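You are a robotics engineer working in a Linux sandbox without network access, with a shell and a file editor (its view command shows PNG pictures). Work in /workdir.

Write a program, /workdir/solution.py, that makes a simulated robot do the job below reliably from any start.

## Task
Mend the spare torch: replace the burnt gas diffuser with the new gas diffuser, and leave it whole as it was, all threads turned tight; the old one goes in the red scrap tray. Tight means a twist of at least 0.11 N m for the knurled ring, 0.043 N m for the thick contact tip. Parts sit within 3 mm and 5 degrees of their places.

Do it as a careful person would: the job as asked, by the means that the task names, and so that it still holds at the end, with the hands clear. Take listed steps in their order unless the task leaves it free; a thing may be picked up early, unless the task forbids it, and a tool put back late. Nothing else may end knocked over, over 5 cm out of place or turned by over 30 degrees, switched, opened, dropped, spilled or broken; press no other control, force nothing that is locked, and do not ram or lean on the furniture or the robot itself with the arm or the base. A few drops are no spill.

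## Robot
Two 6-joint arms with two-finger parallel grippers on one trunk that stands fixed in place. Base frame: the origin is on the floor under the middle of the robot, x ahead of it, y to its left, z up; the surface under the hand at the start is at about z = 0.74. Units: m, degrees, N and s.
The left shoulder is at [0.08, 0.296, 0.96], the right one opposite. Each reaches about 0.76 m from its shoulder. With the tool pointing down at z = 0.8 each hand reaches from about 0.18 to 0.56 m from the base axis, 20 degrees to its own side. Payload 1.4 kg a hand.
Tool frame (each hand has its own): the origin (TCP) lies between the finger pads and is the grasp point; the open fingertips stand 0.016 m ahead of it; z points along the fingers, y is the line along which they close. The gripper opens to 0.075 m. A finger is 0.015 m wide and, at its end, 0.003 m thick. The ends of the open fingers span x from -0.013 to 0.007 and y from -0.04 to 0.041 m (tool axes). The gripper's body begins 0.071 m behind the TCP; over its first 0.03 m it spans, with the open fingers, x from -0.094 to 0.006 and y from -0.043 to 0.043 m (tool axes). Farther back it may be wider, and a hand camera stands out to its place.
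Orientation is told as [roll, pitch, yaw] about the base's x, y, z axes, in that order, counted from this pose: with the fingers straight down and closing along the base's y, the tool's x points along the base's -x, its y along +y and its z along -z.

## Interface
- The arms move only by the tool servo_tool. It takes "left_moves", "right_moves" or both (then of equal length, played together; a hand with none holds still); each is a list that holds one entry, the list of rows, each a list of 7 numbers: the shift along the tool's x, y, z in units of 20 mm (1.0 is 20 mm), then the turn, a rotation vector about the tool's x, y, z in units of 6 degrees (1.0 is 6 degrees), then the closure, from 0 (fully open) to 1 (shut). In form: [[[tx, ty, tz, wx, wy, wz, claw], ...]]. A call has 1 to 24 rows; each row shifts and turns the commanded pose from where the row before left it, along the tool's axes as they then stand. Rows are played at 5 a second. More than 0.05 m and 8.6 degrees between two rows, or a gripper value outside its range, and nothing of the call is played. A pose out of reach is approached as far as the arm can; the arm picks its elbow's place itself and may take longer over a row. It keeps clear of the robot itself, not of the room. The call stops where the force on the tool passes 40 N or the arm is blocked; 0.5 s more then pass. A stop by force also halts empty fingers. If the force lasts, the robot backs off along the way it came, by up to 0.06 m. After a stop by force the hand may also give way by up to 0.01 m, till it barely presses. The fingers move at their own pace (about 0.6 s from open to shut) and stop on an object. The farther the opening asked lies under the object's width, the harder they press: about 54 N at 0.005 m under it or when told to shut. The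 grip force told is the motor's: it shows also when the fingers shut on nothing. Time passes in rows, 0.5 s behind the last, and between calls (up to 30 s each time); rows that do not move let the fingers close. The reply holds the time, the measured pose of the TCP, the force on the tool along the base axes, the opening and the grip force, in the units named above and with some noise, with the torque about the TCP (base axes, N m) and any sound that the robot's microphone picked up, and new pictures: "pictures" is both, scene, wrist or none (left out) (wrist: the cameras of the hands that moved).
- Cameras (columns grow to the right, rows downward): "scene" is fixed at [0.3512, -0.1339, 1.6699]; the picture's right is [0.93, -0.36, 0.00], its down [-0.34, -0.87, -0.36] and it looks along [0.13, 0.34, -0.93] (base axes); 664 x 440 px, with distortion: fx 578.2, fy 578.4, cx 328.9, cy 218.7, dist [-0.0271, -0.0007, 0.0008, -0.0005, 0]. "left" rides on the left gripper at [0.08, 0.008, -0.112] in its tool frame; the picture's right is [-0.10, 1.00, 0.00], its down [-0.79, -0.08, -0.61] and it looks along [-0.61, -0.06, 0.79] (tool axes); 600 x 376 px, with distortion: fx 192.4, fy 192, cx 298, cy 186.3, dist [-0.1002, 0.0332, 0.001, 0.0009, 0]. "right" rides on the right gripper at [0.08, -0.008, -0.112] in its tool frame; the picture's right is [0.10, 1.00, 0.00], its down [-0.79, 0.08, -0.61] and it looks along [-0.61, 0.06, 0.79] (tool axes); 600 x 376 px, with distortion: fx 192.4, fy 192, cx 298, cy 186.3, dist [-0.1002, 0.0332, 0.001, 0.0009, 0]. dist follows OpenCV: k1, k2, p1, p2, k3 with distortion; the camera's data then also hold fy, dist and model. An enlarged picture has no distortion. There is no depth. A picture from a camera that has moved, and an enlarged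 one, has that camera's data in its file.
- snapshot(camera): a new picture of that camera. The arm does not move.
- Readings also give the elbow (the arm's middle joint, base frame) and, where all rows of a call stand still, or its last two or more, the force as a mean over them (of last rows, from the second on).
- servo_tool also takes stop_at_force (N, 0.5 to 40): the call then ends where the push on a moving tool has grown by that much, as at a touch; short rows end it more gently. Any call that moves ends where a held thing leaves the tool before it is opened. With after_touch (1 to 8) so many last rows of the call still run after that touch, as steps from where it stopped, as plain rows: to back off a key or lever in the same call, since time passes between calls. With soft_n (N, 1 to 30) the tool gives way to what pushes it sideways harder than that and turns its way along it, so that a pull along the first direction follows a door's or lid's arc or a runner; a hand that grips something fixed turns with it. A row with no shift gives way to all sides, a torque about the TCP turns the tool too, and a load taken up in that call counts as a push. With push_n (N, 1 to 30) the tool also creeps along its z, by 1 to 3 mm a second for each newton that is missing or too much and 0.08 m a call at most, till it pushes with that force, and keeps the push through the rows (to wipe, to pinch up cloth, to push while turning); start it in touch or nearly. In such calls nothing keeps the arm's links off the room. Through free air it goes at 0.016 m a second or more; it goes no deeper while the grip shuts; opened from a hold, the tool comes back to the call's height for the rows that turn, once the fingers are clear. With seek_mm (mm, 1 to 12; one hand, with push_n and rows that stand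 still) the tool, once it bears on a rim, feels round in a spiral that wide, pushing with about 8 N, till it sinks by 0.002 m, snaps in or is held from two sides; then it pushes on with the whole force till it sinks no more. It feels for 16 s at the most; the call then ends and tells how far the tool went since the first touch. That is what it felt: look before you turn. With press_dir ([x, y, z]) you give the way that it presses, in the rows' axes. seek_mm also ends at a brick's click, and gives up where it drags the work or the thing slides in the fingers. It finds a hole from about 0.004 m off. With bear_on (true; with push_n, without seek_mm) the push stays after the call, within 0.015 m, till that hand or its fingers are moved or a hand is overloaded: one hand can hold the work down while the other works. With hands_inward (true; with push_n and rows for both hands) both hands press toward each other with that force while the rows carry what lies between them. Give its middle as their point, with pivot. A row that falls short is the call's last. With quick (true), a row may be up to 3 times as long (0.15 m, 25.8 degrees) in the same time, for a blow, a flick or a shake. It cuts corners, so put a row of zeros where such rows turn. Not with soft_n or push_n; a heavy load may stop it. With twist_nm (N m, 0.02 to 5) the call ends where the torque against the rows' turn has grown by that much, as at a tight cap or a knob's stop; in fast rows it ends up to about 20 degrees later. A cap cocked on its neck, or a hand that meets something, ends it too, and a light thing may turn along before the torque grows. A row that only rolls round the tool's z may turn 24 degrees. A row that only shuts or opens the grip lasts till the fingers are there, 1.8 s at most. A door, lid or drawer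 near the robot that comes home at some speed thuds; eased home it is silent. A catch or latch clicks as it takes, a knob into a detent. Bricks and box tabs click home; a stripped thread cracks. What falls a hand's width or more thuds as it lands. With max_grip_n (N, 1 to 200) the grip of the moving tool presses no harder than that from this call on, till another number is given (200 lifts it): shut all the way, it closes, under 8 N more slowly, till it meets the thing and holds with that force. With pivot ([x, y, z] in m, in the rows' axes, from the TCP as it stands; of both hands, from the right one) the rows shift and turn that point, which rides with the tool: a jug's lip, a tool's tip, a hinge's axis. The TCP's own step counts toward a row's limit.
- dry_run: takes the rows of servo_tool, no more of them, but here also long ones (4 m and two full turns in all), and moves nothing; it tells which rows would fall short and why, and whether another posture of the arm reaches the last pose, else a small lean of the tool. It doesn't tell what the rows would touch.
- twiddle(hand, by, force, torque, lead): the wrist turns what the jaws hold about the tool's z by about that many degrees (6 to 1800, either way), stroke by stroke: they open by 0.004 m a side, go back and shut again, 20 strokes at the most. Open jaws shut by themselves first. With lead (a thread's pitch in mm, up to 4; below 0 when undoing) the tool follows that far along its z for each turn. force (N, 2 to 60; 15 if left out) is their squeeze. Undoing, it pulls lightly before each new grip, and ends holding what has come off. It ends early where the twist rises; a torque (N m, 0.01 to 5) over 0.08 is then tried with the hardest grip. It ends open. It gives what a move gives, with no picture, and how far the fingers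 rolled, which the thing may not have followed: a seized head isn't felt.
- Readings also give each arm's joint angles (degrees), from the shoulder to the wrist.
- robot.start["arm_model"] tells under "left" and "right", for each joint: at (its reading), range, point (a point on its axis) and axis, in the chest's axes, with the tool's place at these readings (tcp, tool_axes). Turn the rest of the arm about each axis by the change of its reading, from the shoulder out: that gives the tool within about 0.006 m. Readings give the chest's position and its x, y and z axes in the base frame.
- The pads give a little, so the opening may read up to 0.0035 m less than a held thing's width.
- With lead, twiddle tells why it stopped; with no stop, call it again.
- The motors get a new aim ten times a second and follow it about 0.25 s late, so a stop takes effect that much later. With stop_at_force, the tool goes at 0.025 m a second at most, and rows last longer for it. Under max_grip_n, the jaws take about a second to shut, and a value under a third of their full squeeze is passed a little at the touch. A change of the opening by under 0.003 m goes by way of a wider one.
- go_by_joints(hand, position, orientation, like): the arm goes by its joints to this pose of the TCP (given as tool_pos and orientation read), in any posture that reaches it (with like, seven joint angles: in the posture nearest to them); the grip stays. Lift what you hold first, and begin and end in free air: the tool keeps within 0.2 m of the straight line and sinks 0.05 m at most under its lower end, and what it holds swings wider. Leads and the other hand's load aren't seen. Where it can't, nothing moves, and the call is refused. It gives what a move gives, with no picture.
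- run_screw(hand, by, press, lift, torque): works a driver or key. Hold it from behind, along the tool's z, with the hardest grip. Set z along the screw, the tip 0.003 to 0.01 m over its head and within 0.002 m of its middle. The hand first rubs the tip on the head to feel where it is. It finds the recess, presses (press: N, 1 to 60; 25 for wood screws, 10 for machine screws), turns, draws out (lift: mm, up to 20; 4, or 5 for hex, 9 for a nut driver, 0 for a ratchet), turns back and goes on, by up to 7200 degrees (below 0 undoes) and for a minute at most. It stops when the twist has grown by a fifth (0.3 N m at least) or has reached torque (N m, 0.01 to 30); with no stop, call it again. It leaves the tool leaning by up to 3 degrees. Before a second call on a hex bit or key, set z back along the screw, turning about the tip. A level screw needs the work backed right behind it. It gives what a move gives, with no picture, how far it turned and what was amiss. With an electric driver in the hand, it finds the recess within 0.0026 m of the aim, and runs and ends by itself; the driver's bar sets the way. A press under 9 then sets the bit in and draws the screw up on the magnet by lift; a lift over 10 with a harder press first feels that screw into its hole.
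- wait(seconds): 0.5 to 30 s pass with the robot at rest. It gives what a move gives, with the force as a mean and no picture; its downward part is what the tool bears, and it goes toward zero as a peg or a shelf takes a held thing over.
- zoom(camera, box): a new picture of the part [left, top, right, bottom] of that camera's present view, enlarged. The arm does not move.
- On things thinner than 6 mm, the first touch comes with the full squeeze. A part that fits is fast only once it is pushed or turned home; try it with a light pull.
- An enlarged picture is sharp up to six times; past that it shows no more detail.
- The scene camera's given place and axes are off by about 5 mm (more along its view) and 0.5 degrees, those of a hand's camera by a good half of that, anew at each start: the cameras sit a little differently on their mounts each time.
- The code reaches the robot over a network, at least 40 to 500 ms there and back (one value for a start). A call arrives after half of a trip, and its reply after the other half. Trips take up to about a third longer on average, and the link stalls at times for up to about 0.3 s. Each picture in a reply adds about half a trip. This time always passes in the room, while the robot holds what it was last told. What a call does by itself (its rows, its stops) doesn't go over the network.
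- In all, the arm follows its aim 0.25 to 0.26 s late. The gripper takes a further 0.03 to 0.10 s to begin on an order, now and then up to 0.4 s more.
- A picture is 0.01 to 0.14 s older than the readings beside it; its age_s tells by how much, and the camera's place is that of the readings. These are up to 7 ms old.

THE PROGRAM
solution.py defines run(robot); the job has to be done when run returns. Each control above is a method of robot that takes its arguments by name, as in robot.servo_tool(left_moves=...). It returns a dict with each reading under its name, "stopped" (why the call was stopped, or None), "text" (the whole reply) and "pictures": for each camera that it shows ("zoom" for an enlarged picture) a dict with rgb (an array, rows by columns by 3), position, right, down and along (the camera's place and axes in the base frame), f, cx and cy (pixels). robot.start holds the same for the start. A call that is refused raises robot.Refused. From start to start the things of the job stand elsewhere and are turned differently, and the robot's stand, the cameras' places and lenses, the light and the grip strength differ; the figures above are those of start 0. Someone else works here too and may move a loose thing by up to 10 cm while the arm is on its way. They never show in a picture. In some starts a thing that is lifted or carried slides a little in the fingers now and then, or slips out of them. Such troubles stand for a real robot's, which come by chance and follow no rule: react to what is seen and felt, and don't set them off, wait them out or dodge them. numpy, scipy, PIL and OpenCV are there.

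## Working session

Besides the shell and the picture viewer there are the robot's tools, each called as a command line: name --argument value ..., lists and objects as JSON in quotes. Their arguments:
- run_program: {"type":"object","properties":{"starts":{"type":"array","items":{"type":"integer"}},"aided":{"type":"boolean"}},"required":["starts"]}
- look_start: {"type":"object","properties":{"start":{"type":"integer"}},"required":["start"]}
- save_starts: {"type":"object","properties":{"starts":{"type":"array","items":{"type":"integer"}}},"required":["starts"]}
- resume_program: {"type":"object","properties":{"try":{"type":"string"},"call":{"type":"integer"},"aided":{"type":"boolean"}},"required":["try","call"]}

Start 0 reads:
time_s: 0.0
left_tool_pos: [0.3195, 0.2365, 0.9924]
left_orientation: [0.0, -0.8, -0.7]
left_contact_force: [-0.6, 0.1, 0.1]
left_ft_torque: [-0.04, -0.02, 0.02]
left_gripper_width: 0.0749
left_finger_force: 0.1
left_joint angles: [12.0, 7.6, 0.0, 93.6, 78.1, 90.2, 11.3]
left_elbow: [0.1178, 0.2902, 1.2233]
right_tool_pos: [0.2679, -0.0276, 0.9938]
right_orientation: [1.2, 0.7, 1.1]
right_contact_force: [-1.0, 0.7, 0.1]
right_ft_torque: [0.0, 0.01, 0.02]
right_gripper_width: 0.075
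right_finger_force: 0.0
right_joint angles: [46.8, 22.1, 0.0, 75.0, 82.4, 88.7, 45.6]
right_elbow: [0.1424, -0.2114, 1.2047]
chest position: [0.0, -0.0001, 0.9599]
chest axes: [[1.0, -0.0004, 0.0], [0.0004, 1.0, 0.0], [0.0, 0.0, 1.0]]
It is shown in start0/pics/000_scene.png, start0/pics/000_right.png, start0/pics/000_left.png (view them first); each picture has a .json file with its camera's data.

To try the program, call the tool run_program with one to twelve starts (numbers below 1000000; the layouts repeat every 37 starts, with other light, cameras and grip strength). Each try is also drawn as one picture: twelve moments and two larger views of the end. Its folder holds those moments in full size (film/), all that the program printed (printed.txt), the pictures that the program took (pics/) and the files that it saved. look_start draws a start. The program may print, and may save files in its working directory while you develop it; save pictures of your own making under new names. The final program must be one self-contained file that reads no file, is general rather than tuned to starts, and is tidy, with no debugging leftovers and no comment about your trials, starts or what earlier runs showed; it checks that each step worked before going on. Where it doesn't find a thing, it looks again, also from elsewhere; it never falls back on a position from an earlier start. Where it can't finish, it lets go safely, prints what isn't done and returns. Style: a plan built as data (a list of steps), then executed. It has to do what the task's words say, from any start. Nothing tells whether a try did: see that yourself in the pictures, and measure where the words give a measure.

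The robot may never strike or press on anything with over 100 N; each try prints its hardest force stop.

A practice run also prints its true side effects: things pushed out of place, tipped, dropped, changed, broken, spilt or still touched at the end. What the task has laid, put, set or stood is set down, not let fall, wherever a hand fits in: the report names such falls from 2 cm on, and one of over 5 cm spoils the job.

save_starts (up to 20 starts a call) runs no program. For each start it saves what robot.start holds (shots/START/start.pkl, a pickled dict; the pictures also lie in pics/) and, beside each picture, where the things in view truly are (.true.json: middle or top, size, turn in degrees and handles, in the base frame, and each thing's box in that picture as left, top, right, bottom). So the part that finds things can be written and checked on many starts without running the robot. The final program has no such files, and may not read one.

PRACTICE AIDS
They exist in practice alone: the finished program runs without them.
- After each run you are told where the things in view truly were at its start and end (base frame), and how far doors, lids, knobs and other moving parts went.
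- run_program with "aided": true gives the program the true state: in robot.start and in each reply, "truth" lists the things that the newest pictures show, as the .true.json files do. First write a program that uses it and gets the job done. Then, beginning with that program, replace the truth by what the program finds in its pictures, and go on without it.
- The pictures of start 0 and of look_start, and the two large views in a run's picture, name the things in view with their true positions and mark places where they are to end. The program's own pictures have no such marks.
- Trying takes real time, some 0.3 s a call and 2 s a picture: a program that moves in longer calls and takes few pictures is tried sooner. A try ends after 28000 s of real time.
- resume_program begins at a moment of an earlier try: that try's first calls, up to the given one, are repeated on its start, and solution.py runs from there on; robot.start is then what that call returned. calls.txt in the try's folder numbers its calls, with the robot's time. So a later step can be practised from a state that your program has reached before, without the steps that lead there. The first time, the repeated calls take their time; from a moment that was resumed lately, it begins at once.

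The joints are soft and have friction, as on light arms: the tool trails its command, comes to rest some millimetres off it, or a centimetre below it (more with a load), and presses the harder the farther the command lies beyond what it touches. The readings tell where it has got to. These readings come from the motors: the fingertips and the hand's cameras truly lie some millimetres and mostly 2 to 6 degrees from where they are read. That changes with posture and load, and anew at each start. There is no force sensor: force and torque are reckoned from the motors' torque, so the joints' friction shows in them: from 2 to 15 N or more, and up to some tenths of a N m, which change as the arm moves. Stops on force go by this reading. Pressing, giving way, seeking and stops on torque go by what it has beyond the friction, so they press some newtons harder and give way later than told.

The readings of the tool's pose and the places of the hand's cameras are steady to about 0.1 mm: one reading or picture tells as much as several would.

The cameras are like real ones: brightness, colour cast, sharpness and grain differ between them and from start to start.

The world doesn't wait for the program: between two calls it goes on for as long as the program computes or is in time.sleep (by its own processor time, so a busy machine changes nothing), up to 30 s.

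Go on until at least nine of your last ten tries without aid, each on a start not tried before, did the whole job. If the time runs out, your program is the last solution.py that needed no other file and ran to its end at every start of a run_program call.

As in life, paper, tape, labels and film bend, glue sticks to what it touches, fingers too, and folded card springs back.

```bash
cd /workdir; ls -laR . | head -50; cat start0/pics/*.json; nproc; free -g; python3 -V
```

```text
.:
total 16
drwxr-xr-x  4 agent agent 4096 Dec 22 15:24 .
drwxr-xr-x 22 root  root  4096 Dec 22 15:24 ..
drwxr-xr-x  2 agent agent 4096 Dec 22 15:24 pics
drwxr-xr-x  3 agent agent 4096 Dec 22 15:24 start0

./pics:
total 8
drwxr-xr-x 2 agent agent 4096 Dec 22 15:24 .
drwxr-xr-x 4 agent agent 4096 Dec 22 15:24 ..

./start0:
total 12
drwxr-xr-x 3 agent agent 4096 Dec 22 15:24 .
drwxr-xr-x 4 agent agent 4096 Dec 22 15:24 ..
drwxr-xr-x 2 agent agent 4096 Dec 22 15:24 pics

./start0/pics:
total 940
drwxr-xr-x 2 agent agent   4096 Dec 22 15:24 .
drwxr-xr-x 3 agent agent   4096 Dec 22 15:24 ..
-rw-r--r-- 1 agent agent    275 Jan  1  1970 000_left.json
-rw-r--r-- 1 agent agent 264936 Jan  1  1970 000_left.png
-rw-r--r-- 1 agent agent    275 Jan  1  1970 000_right.json
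-rw-r--r-- 1 agent agent 267465 Jan  1  1970 000_right.png
-rw-r--r-- 1 agent agent    277 Jan  1  1970 000_scene.json
-rw-r--r-- 1 agent agent 403595 Jan  1  1970 000_scene.png
{"position": [0.2378, 0.2447, 1.1027], "right": [0.1075, 0.9942, 0.0014], "down": [0.7786, -0.085, 0.6218], "along": [0.6184, -0.0658, -0.7831], "f": 192.4, "cx": 298.0, "cy": 186.3, "fy": 192.0, "dist": [-0.1002, 0.0332, 0.001, 0.0009, 0], "model": "radial", "age_s": 0.116}{"position": [0.1884, -0.0386, 1.1072], "right": [-0.1178, 0.9928, 0.0225], "down": [0.7931, 0.0804, 0.6038], "along": [0.5976, 0.089, -0.7968], "f": 192.4, "cx": 298.0, "cy": 186.3, "fy": 192.0, "dist": [-0.1002, 0.0332, 0.001, 0.0009, 0], "model": "radial", "age_s": 0.129}{"position": [0.3512, -0.1339, 1.6699], "right": [0.9321, -0.3622, 0.0], "down": [-0.3374, -0.868, -0.3643], "along": [0.132, 0.3395, -0.9313], "f": 578.2, "cx": 328.9, "cy": 218.7, "fy": 578.4, "dist": [-0.0271, -0.0007, 0.0008, -0.0005, 0], "model": "radial", "age_s": 0.126}2
               total        used        free      shared  buff/cache   available
Mem:               3           0           3           0           0           3
Swap:              0           0           0
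Python 3.13.15
```

View /workdir/start0/pics/000_scene.png

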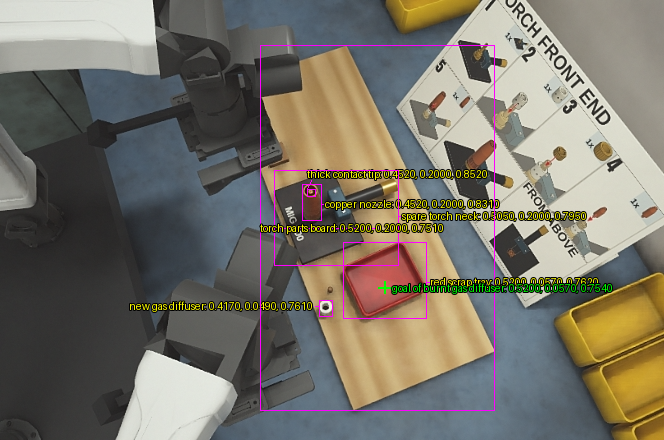

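View /workdir/start0/pics/000_right.png

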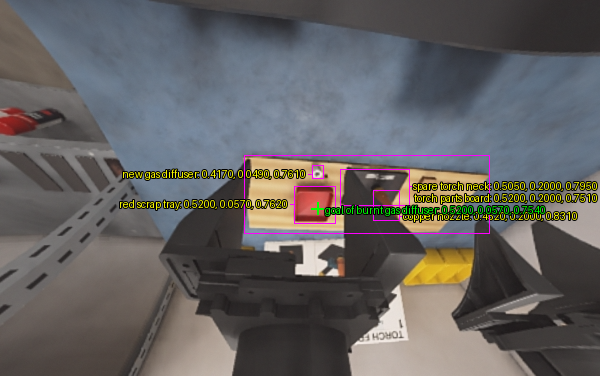

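View /workdir/start0/pics/000_left.png

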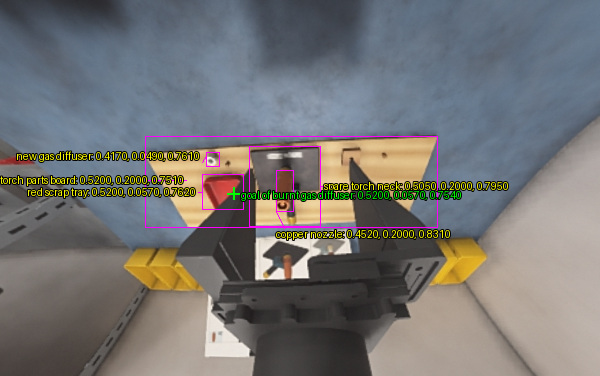

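save_starts --starts '[0,1,2,3,4,5,6,7,8,9,10,11,12,13,14,15,16,17,18,19]'

```text
shots/0: start.pkl, pics/000_scene.true.json, pics/000_right.true.json, pics/000_left.true.json
shots/1: start.pkl, pics/000_scene.true.json, pics/000_right.true.json, pics/000_left.true.json
shots/2: start.pkl, pics/000_scene.true.json, pics/000_right.true.json, pics/000_left.true.json
shots/3: start.pkl, pics/000_scene.true.json, pics/000_right.true.json, pics/000_left.true.json
shots/4: start.pkl, pics/000_scene.true.json, pics/000_right.true.json, pics/000_left.true.json
shots/5: start.pkl, pics/000_scene.true.json, pics/000_right.true.json, pics/000_left.true.json
shots/6: start.pkl, pics/000_scene.true.json, pics/000_right.true.json, pics/000_left.true.json
shots/7: start.pkl, pics/000_scene.true.json, pics/000_right.true.json, pics/000_left.true.json
shots/8: start.pkl, pics/000_scene.true.json, pics/000_right.true.json, pics/000_left.true.json
shots/9: start.pkl, pics/000_scene.true.json, pics/000_right.true.json, pics/000_left.true.json
shots/10: start.pkl, pics/000_scene.true.json, pics/000_right.true.json, pics/000_left.true.json
shots/11: start.pkl, pics/000_scene.true.json, pics/000_right.true.json, pics/000_left.true.json
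shots/12: start.pkl, pics/000_scene.true.json, pics/000_right.true.json, pics/000_left.true.json
shots/13: start.pkl, pics/000_scene.true.json, pics/000_right.true.json, pics/000_left.true.json
shots/14: start.pkl, pics/000_scene.true.json, pics/000_right.true.json, pics/000_left.true.json
shots/15: start.pkl, pics/000_scene.true.json, pics/000_right.true.json, pics/000_left.true.json
shots/16: start.pkl, pics/000_scene.true.json, pics/000_right.true.json, pics/000_left.true.json
shots/17: start.pkl, pics/000_scene.true.json, pics/000_right.true.json, pics/000_left.true.json
shots/18: start.pkl, pics/000_scene.true.json, pics/000_right.true.json, pics/000_left.true.json
shots/19: start.pkl, pics/000_scene.true.json, pics/000_right.true.json, pics/000_left.true.json
```

```bash
cd /workdir; cat > solution.py <<'E'
import numpy as np
from PIL import Image
def run(robot):
    print(robot.start.keys())
    print(robot.start['text'])
    print(robot.start['arm_model'])
    print(robot.start.get('truth'))
    print(dir(robot))
    for i,b in enumerate([[390,0,664,310],[440,0,560,100],[460,70,580,170],[500,120,630,220],[560,170,664,280],[400,50,520,210],[470,180,600,300],[265,160,400,270],[300,270,370,330],[240,100,330,190]]):
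        r=robot.zoom(camera='scene',box=b)
        p=r['pictures']['zoom']
        print({k:v for k,v in p.items() if k!='rgb'},p['rgb'].shape, r['text'])
E
```

```text
(no output)
```

run_program --starts '[0]' --aided true

```text
start 0: the program ran to its end; ended at 2 s after 10 calls; force stops 0; side effects: none; picture: runs/002_start0/film.png
truly, at the start (base frame, m): new gas diffuser middle [0.417, 0.049, 0.761], turned 120.0 degrees; thick contact tip middle [0.452, 0.2, 0.852], turned -90.0 degrees; copper nozzle middle [0.452, 0.2, 0.831], turned -90.0 degrees; scrap top [0.52, 0.057, 0.754], turned 3.0 degrees; spare torch neck middle [0.505, 0.2, 0.795], turned -90.0 degrees; torch parts board middle [0.52, 0.2, 0.751], turned -90.0 degrees; red scrap tray middle [0.52, 0.057, 0.762], turned 3.0 degrees
truly, at the end (base frame, m): new gas diffuser middle [0.417, 0.049, 0.761], turned 120.0 degrees; thick contact tip middle [0.452, 0.2, 0.852], turned -90.0 degrees; copper nozzle middle [0.452, 0.2, 0.831], turned -90.0 degrees; scrap top [0.52, 0.057, 0.754], turned 3.0 degrees; spare torch neck middle [0.505, 0.2, 0.795], turned -90.0 degrees; torch parts board middle [0.52, 0.2, 0.751], turned -90.0 degrees; red scrap tray middle [0.52, 0.057, 0.762], turned 3.0 degrees
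 2500.5, 'cx': -413.7, 'cy': 955.0, 'age_s': 0.118} (441, 664, 3) 4.32 times; it has an f, cx and cy of its own
{'position': array([ 0.3512, -0.1339,  1.6699]), 'right': array([ 0.9321, -0.3622,  0.    ]), 'down': array([-0.3374, -0.868 , -0.3643]), 'along': array([ 0.132 ,  0.3395, -0.9313]), 'f': 2518.9, 'cx': -505.6, 'cy': 653.2, 'age_s': 0.121} (441, 664, 3) 4.36 times; it has an f, cx and cy of its own
{'position': array([ 0.3512, -0.1339,  1.6699]), 'right': array([ 0.9321, -0.3622,  0.    ]), 'down': array([-0.3374, -0.868 , -0.3643]), 'along': array([ 0.132 ,  0.3395, -0.9313]), 'f': 2523.0, 'cx': -705.7, 'cy': 435.0, 'age_s': 0.114} (441, 664, 3) 4.36 times; it has an f, cx and cy of its own
{'position': array([ 0.3512, -0.1339,  1.6699]), 'right': array([ 0.9321, -0.3622,  0.    ]), 'down': array([-0.3374, -0.868 , -0.3643]), 'along': array([ 0.132 ,  0.3395, -0.9313]), 'f': 2293.0, 'cx': -694.6, 'cy': 195.5, 'age_s': 0.117} (441, 664, 3) 3.97 times; it has an f, cx and cy of its own
{'position': array([ 0.3512, -0.1339,  1.6699]), 'right': array([ 0.9321, -0.3622,  0.    ]), 'down': array([-0.3374, -0.868 , -0.3643]), 'along': array([ 0.132 ,  0.3395, -0.9313]), 'f': 1581.4, 'cx': -28.4, 'cy': 464.3, 'age_s': 0.11} (441, 664, 3) 2.74 times; it has an f, cx and cy of its own
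{'position': array([ 0.3512, -0.1339,  1.6699]), 'right': array([ 0.9321, -0.3622,  0.    ]), 'down': array([-0.3374, -0.868 , -0.3643]), 'along': array([ 0.132 ,  0.3395, -0.9313]), 'f': 2110.0, 'cx': -424.3, 'cy': 142.4, 'age_s': 0.113} (441, 664, 3) 3.65 times; it has an f, cx and cy of its own
{'position': array([ 0.3512, -0.1339,  1.6699]), 'right': array([ 0.9321, -0.3622,  0.    ]), 'down': array([-0.3374, -0.868 , -0.3643]), 'along': array([ 0.132 ,  0.3395, -0.9313]), 'f': 2315.2, 'cx': 317.4, 'cy': 235.0, 'age_s': 0.116} (441, 664, 3) 4.00 times; it has an f, cx and cy of its own
{'position': array([ 0.3512, -0.1339,  1.6699]), 'right': array([ 0.9321, -0.3622,  0.    ]), 'down': array([-0.3374, -0.868 , -0.3643]), 'along': array([ 0.132 ,  0.3395, -0.9313]), 'f': 4243.1, 'cx': 286.9, 'cy': -376.6, 'age_s': 0.129} (441, 664, 3) 7.34 times; it has an f, cx and cy of its own
{'position': array([ 0.3512, -0.1339,  1.6699]), 'right': array([ 0.9321, -0.3622,  0.    ]), 'down': array([-0.3374, -0.868 , -0.3643]), 'along': array([ 0.132 ,  0.3395, -0.9313]), 'f': 2822.2, 'cx': 546.3, 'cy': 580.3, 'age_s': 0.122} (441, 664, 3) 4.88 times; it has an f, cx and cy of its own
```

```bash
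cd /workdir; ls -R runs | head -50; head -c 7000 runs/002_start0/printed.txt; echo; cat shots/0/pics/000_scene.true.json; cat runs/002_start0/calls.txt
```

```text
runs:
002_start0

runs/002_start0:
calls.txt
film
film.png
pics
printed.txt
solution.py

runs/002_start0/film:
00_0s.png
01_0s.png
02_0s.png
03_0s.png
04_0s.png
05_0s.png
06_2s.png
07_2s.png
08_2s.png
09_2s.png
10_2s.png
11_2s.png

runs/002_start0/pics:
000_left.json
000_left.png
000_right.json
000_right.png
000_scene.json
000_scene.png
001_zoom.json
001_zoom.png
002_zoom.json
002_zoom.png
003_zoom.json
003_zoom.png
004_zoom.json
004_zoom.png
005_zoom.json
005_zoom.png
006_zoom.json
006_zoom.png
007_zoom.json
007_zoom.png
008_zoom.json
008_zoom.png
009_zoom.json
009_zoom.png
dict_keys(['stopped', 'text', 'time_s', 'left_tool_pos', 'left_orientation', 'left_contact_force', 'left_ft_torque', 'left_gripper_width', 'left_finger_force', 'left_joint angles', 'left_elbow', 'right_tool_pos', 'right_orientation', 'right_contact_force', 'right_ft_torque', 'right_gripper_width', 'right_finger_force', 'right_joint angles', 'right_elbow', 'chest position', 'chest axes', 'truth', 'pictures', 'arm_model'])
time_s: 0.0
left_tool_pos: [0.3195, 0.2365, 0.9924]
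left_orientation: [0.0, -0.8, -0.7]
left_contact_force: [-0.6, 0.1, 0.1]
left_ft_torque: [-0.04, -0.02, 0.02]
left_gripper_width: 0.0749
left_finger_force: 0.1
left_joint angles: [12.0, 7.6, 0.0, 93.6, 78.1, 90.2, 11.3]
left_elbow: [0.1178, 0.2902, 1.2233]
right_tool_pos: [0.2679, -0.0276, 0.9938]
right_orientation: [1.2, 0.7, 1.1]
right_contact_force: [-1.0, 0.7, 0.1]
right_ft_torque: [0.0, 0.01, 0.02]
right_gripper_width: 0.075
right_finger_force: 0.0
right_joint angles: [46.8, 22.1, 0.0, 75.0, 82.4, 88.7, 45.6]
right_elbow: [0.1424, -0.2114, 1.2047]
chest position: [0.0, -0.0001, 0.9599]
chest axes: [[1.0, -0.0004, 0.0], [0.0004, 1.0, 0.0], [0.0, 0.0, 1.0]]
{'left': {'at': [11.96, 7.56, 0.0, 93.6, 78.07, 90.16, 11.32], 'range': [[-148.0, 173.0], [-88.0, 118.0], [0.0, 0.0], [2.0, 175.0], [-88.0, 88.0], [2.0, 178.0], [-118.0, 118.0]], 'point': [[0.06, 0.3, -0.0409], [0.0796, 0.2958, 0.0], [0.0796, 0.2958, 0.0], [0.1136, 0.2886, 0.2617], [0.3601, 0.2364, 0.2731], [0.3997, 0.2281, 0.1997], [0.3615, 0.2362, 0.1638]], 'axis': [[0.0, 0.0, -1.0], [0.2072, 0.9783, 0.0], [0.0, 0.0, 0.0], [0.2072, 0.9783, 0.0], [0.2072, 0.9783, 0.0], [0.9782, -0.2072, 0.0133], [-0.0136, 0.0, 0.9999]], 'slides': [False, False, False, False, False, False, False], 'tcp': [0.3193, 0.2367, 0.0323], 'tool_axes': [[-0.9998, 0.0111, -0.0136], [0.0111, 0.9999, 0.0001], [0.0136, 0.0, -0.9999]]}, 'right': {'at': [46.76, 22.12, 0.0, 75.04, 82.43, 88.68, 45.64], 'range': [[-148.0, 173.0], [-88.0, 118.0], [0.0, 0.0], [2.0, 175.0], [-88.0, 88.0], [2.0, 178.0], [-118.0, 118.0]], 'point': [[0.06, -0.3, -0.0409], [0.0737, -0.2854, 0.0], [0.0737, -0.2854, 0.0], [0.1418, -0.213, 0.2446], [0.3134, -0.0305, 0.2736], [0.3409, -0.0013, 0.1999], [0.3134, -0.0293, 0.1643]], 'axis': [[0.0, 0.0, 1.0], [-0.7285, 0.685, 0.0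], [0.0, 0.0, 0.0], [-0.7285, 0.685, 0.0], [-0.7285, 0.685, 0.0], [-0.685, -0.7285, -0.0072], [-0.0118, 0.021, -0.9997]], 'slides': [False, False, False, False, False, False, False], 'tcp': [0.2679, -0.0275, 0.0338], 'tool_axes': [[-0.9997, -0.0198, 0.0114], [-0.0196, 0.9996, 0.0212], [-0.0118, 0.021, -0.9997]]}}
[{'name': 'new gas diffuser', 'centre': [0.417, 0.049, 0.761], 'size': [0.021, 0.021, 0.022], 'yaw': 120.0, 'tilt': 0, 'foot_top_z': [0.75, 0.772]}, {'name': 'thick contact tip', 'centre': [0.452, 0.2, 0.852], 'size': [0.012, 0.012, 0.038], 'yaw': -90.0, 'tilt': 0, 'foot_top_z': [0.833, 0.871]}, {'name': 'copper nozzle', 'centre': [0.452, 0.2, 0.831], 'size': [0.029, 0.029, 0.086], 'yaw': -90.0, 'tilt': 0, 'foot_top_z': [0.788, 0.874]}, {'name': 'scrap', 'top': [0.52, 0.057, 0.754], 'size': [0.104, 0.084], 'yaw': 3.0}, {'name': 'spare torch neck', 'centre': [0.505, 0.2, 0.795], 'size': [0.14, 0.195, 0.091], 'yaw': -90.0, 'tilt': 0, 'foot_top_z': [0.75, 0.841]}, {'name': 'torch parts board', 'centre': [0.52, 0.2, 0.751], 'size': [0.62, 0.24, 0.022], 'yaw': -90.0, 'tilt': 0, 'foot_top_z': [0.74, 0.762]}, {'name': 'red scrap tray', 'centre': [0.52, 0.057, 0.762], 'size': [0.11, 0.09, 0.025], 'yaw': 3.0, 'tilt': 0, 'foot_top_z': [0.75, 0.775]}]
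['Refused', '__class__', '__delattr__', '__dict__', '__dir__', '__doc__', '__eq__', '__firstlineno__', '__format__', '__ge__', '__getattr__', '__getattribute__', '__getstate__', '__gt__', '__hash__', '__init__', '__init_subclass__', '__le__', '__lt__', '__module__', '__ne__', '__new__', '__reduce__', '__reduce_ex__', '__repr__', '__setattr__', '__sizeof__', '__static_attributes__', '__str__', '__subclasshook__', '__weakref__', '_answer', '_n', 'start']
{'position': array([ 0.3512, -0.1339,  1.6699]), 'right': array([ 0.9321, -0.3622,  0.    ]), 'down': array([-0.3374, -0.868 , -0.3643]), 'along': array([ 0.132 ,  0.3395, -0.9313]), 'f': 810.8, 'cx': 183.5, 'cy': 311.3, 'age_s': 0.115} (441, 664, 3) 1.40 times; it has an f, cx and cy of its own
{'position': array([ 0.3512, -0.1339,  1.6699]), 'right': array([ 0.9321, -0.3622,  0.    ]), 'down': array([-0.3374, -0.868 , -0.3643]), 'along': array([ 0.132 ,  0.3395, -0.9313]), 'f': 2500.5, 'cx': -413.7, 'cy': 955.0, 'age_s': 0.118} (441, 664, 3) 4.32 times; it has an f, cx and cy of its own
{'position': array([ 0.3512, -0.1339,  1.6699]), 'right': array([ 0.9321, -0.3622,  0.    ]), 'down': array([-0.3374, -0.868 , -0.3643]), 'along': array([ 0.132 ,  0.3395, -0.9313]), 'f': 2518.9, 'cx': -505.6, 'cy': 653.2, 'age_s': 0.121} (441, 664, 3) 4.36 times; it has an f, cx and cy of its own
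{'position': array([ 0.3512, -0.1339,  1.6699]), 'right': array([ 0.9321, -0.3622,  0.    ]), 'down': array([-0.3374, -0.868 , -0.3643]), 'along': array([ 0.132 ,  0.3395, -0.9313]), 'f': 2523.0, 'cx': -705.7, 'cy': 435.0, 'age_s': 0.114} (441, 664, 3) 4.36 times; it has an f, cx and cy of its own
{'position': array([ 0.3512, -0.1339,  1.6699]), 'right': array([ 0.9321, -0.3622,  0.    ]), 'down': array([-0.3374, -0.868 , -0.3643]), 'along': array([ 0.132 ,  0.3395, -0.9313]), 'f': 2293.0, 'cx': -694.6, 'cy': 195.5, 'age_s': 0.117} (441, 664, 3) 3.97 times; it has an f, cx and cy of its own
{'position': array([ 0.3512, -0.1339,  1.6699]), 'right': array([ 0.9321, -0.3622,  0.    ]), 'down': array([-0.3374, -0.868 , -0.3643]), 'along': array([ 0.132 ,  0.3395, -0.9313]), 'f': 1581.4, 'cx': -28.4, 'cy': 464.3, 'age_s': 0.11} (441, 664, 3) 2.74 times; it has an f, cx and cy of its own
{'position': array([ 0.3512, -0.1339,  1.6699]), 'right': array([ 0.9321, -0.3622,  0.    ]), 'down': array([-0.3374, -0.868 , -0.3643]), 'along': array([ 0.132 ,  0.3395, -0.9313]), 'f': 2110.0, 'cx': -424.3, 'cy': 142.4, 'age_s': 0.113} (441, 664, 3) 3.65 times; it has an f, cx and cy of its own
{'position': array([ 0.3512, -0.1339,  1.6699]), 'right': array([ 0.9321, -0.3622,  0.    ]), 'down': array([-0.3374, -0.868 , -0.3643]), 'along': array([ 0.132 ,  0.3395, -0.9313]), 'f': 2315.2, 'cx': 317.4, 'cy': 235.0, 'age_s': 0.116} (441, 664, 3) 4.00 times; it has an f, cx and cy of its own
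{'position': array([ 0.3512, -0.1339,  1.6699]), 'right': array([ 0.9321, -0.3622,  0.    ]), 'down': array([-0.3374, -0.868 , -0.3643]), 'along': array([ 0.132 ,  0.3395, -0.9313]), 'f': 4243.1, 'cx': 286.9, 'cy': -376.6, 'age_s': 0.129} (441, 664, 3) 7.34 times; it has an f, cx and cy of its own
{'position': array([ 0.3512, -0.1339,  1.6699]), 'right': array([ 0.9321, -0.3622,  0.    ]), 'down': array([-0.3374, -0.868 , -0.3643]), 'along': array([ 0.132 ,  0.3395, -0.9313]), 'f': 2822.2, 'cx': 546.3, 'cy': 580.3, 'age_s': 0.122} (441, 664, 3) 4.88 times; it has an f, cx and cy of its own

{"time_s": 0.0, "things": [{"name": "new gas diffuser", "centre": [0.417, 0.049, 0.761], "size": [0.021, 0.021, 0.022], "yaw": 120.0, "tilt": 0, "foot_top_z": [0.75, 0.772], "box": [319, 300, 332, 316]}, {"name": "thick contact tip", "centre": [0.452, 0.2, 0.852], "size": [0.012, 0.012, 0.038], "yaw": -90.0, "tilt": 0, "foot_top_z": [0.833, 0.871], "box": [307, 189, 315, 196]}, {"name": "copper nozzle", "centre": [0.452, 0.2, 0.831], "size": [0.029, 0.029, 0.086], "yaw": -90.0, "tilt": 0, "foot_top_z": [0.788, 0.874], "box": [302, 184, 321, 220]}, {"name": "scrap", "top": [0.52, 0.057, 0.754], "size": [0.104, 0.084], "yaw": 3.0}, {"name": "spare torch neck", "centre": [0.505, 0.2, 0.795], "size": [0.14, 0.195, 0.091], "yaw": -90.0, "tilt": 0, "foot_top_z": [0.75, 0.841], "box": [274, 170, 398, 265]}, {"name": "torch parts board", "centre": [0.52, 0.2, 0.751], "size": [0.62, 0.24, 0.022], "yaw": -90.0, "tilt": 0, "foot_top_z": [0.74, 0.762], "box": [260, 45, 494, 410]}, {"name": "red scrap tray", "centre": [0.52, 0.057, 0.762], "size": [0.11, 0.09, 0.025], "yaw": 3.0, "tilt": 0, "foot_top_z": [0.75, 0.775], "box": [343, 242, 426, 318]}]}1 0.1 s zoom
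2 0.3 s zoom
3 0.4 s zoom
4 0.6 s zoom
5 0.8 s zoom
6 0.9 s zoom
7 1.1 s zoom
8 1.3 s zoom
9 1.4 s zoom
10 1.6 s zoom
```

View /workdir/runs/002_start0/pics/001_zoom.png

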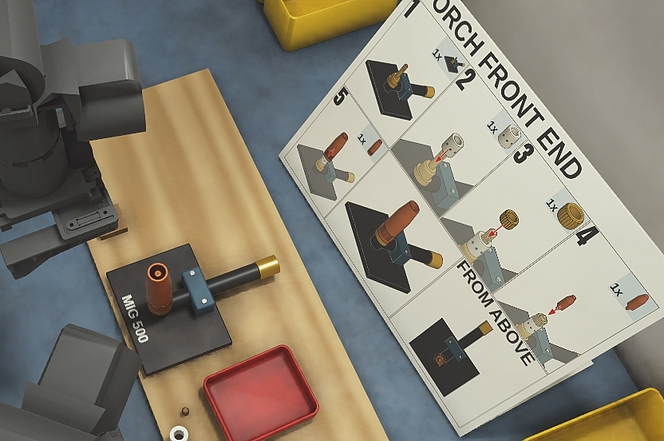

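```bash
cd /workdir; mkdir -p tmp; cat > mont.py <<'E'
import sys
from PIL import Image, ImageDraw
def mont(out, files, cols=2, scale=1.0, label=True):
    ims=[Image.open(f).convert('RGB') if isinstance(f,str) else f for f in files]
    w=max(i.width for i in ims);h=max(i.height for i in ims)
    w=int(w*scale);h=int(h*scale)
    rows=(len(ims)+cols-1)//cols
    M=Image.new('RGB',(w*cols,h*rows))
    for k,i in enumerate(ims):
        j=i.resize((int(i.width*scale),int(i.height*scale)),Image.LANCZOS)
        if label and isinstance(files[k],str):
            ImageDraw.Draw(j).text((2,2),files[k][-34:],fill=(255,255,0))
        M.paste(j,((k%cols)*w,(k//cols)*h))
    M.save(out)
if __name__=='__main__':
    mont(sys.argv[1],sys.argv[4:],int(sys.argv[2]),float(sys.argv[3]))
E
P=runs/002_start0/pics; python3 mont.py tmp/a.png 2 1 $P/00[2-7]_zoom.png; python3 mont.py tmp/b.png 2 1 $P/00[89]_zoom.png $P/010_zoom.png
```

```text
(no output)
```

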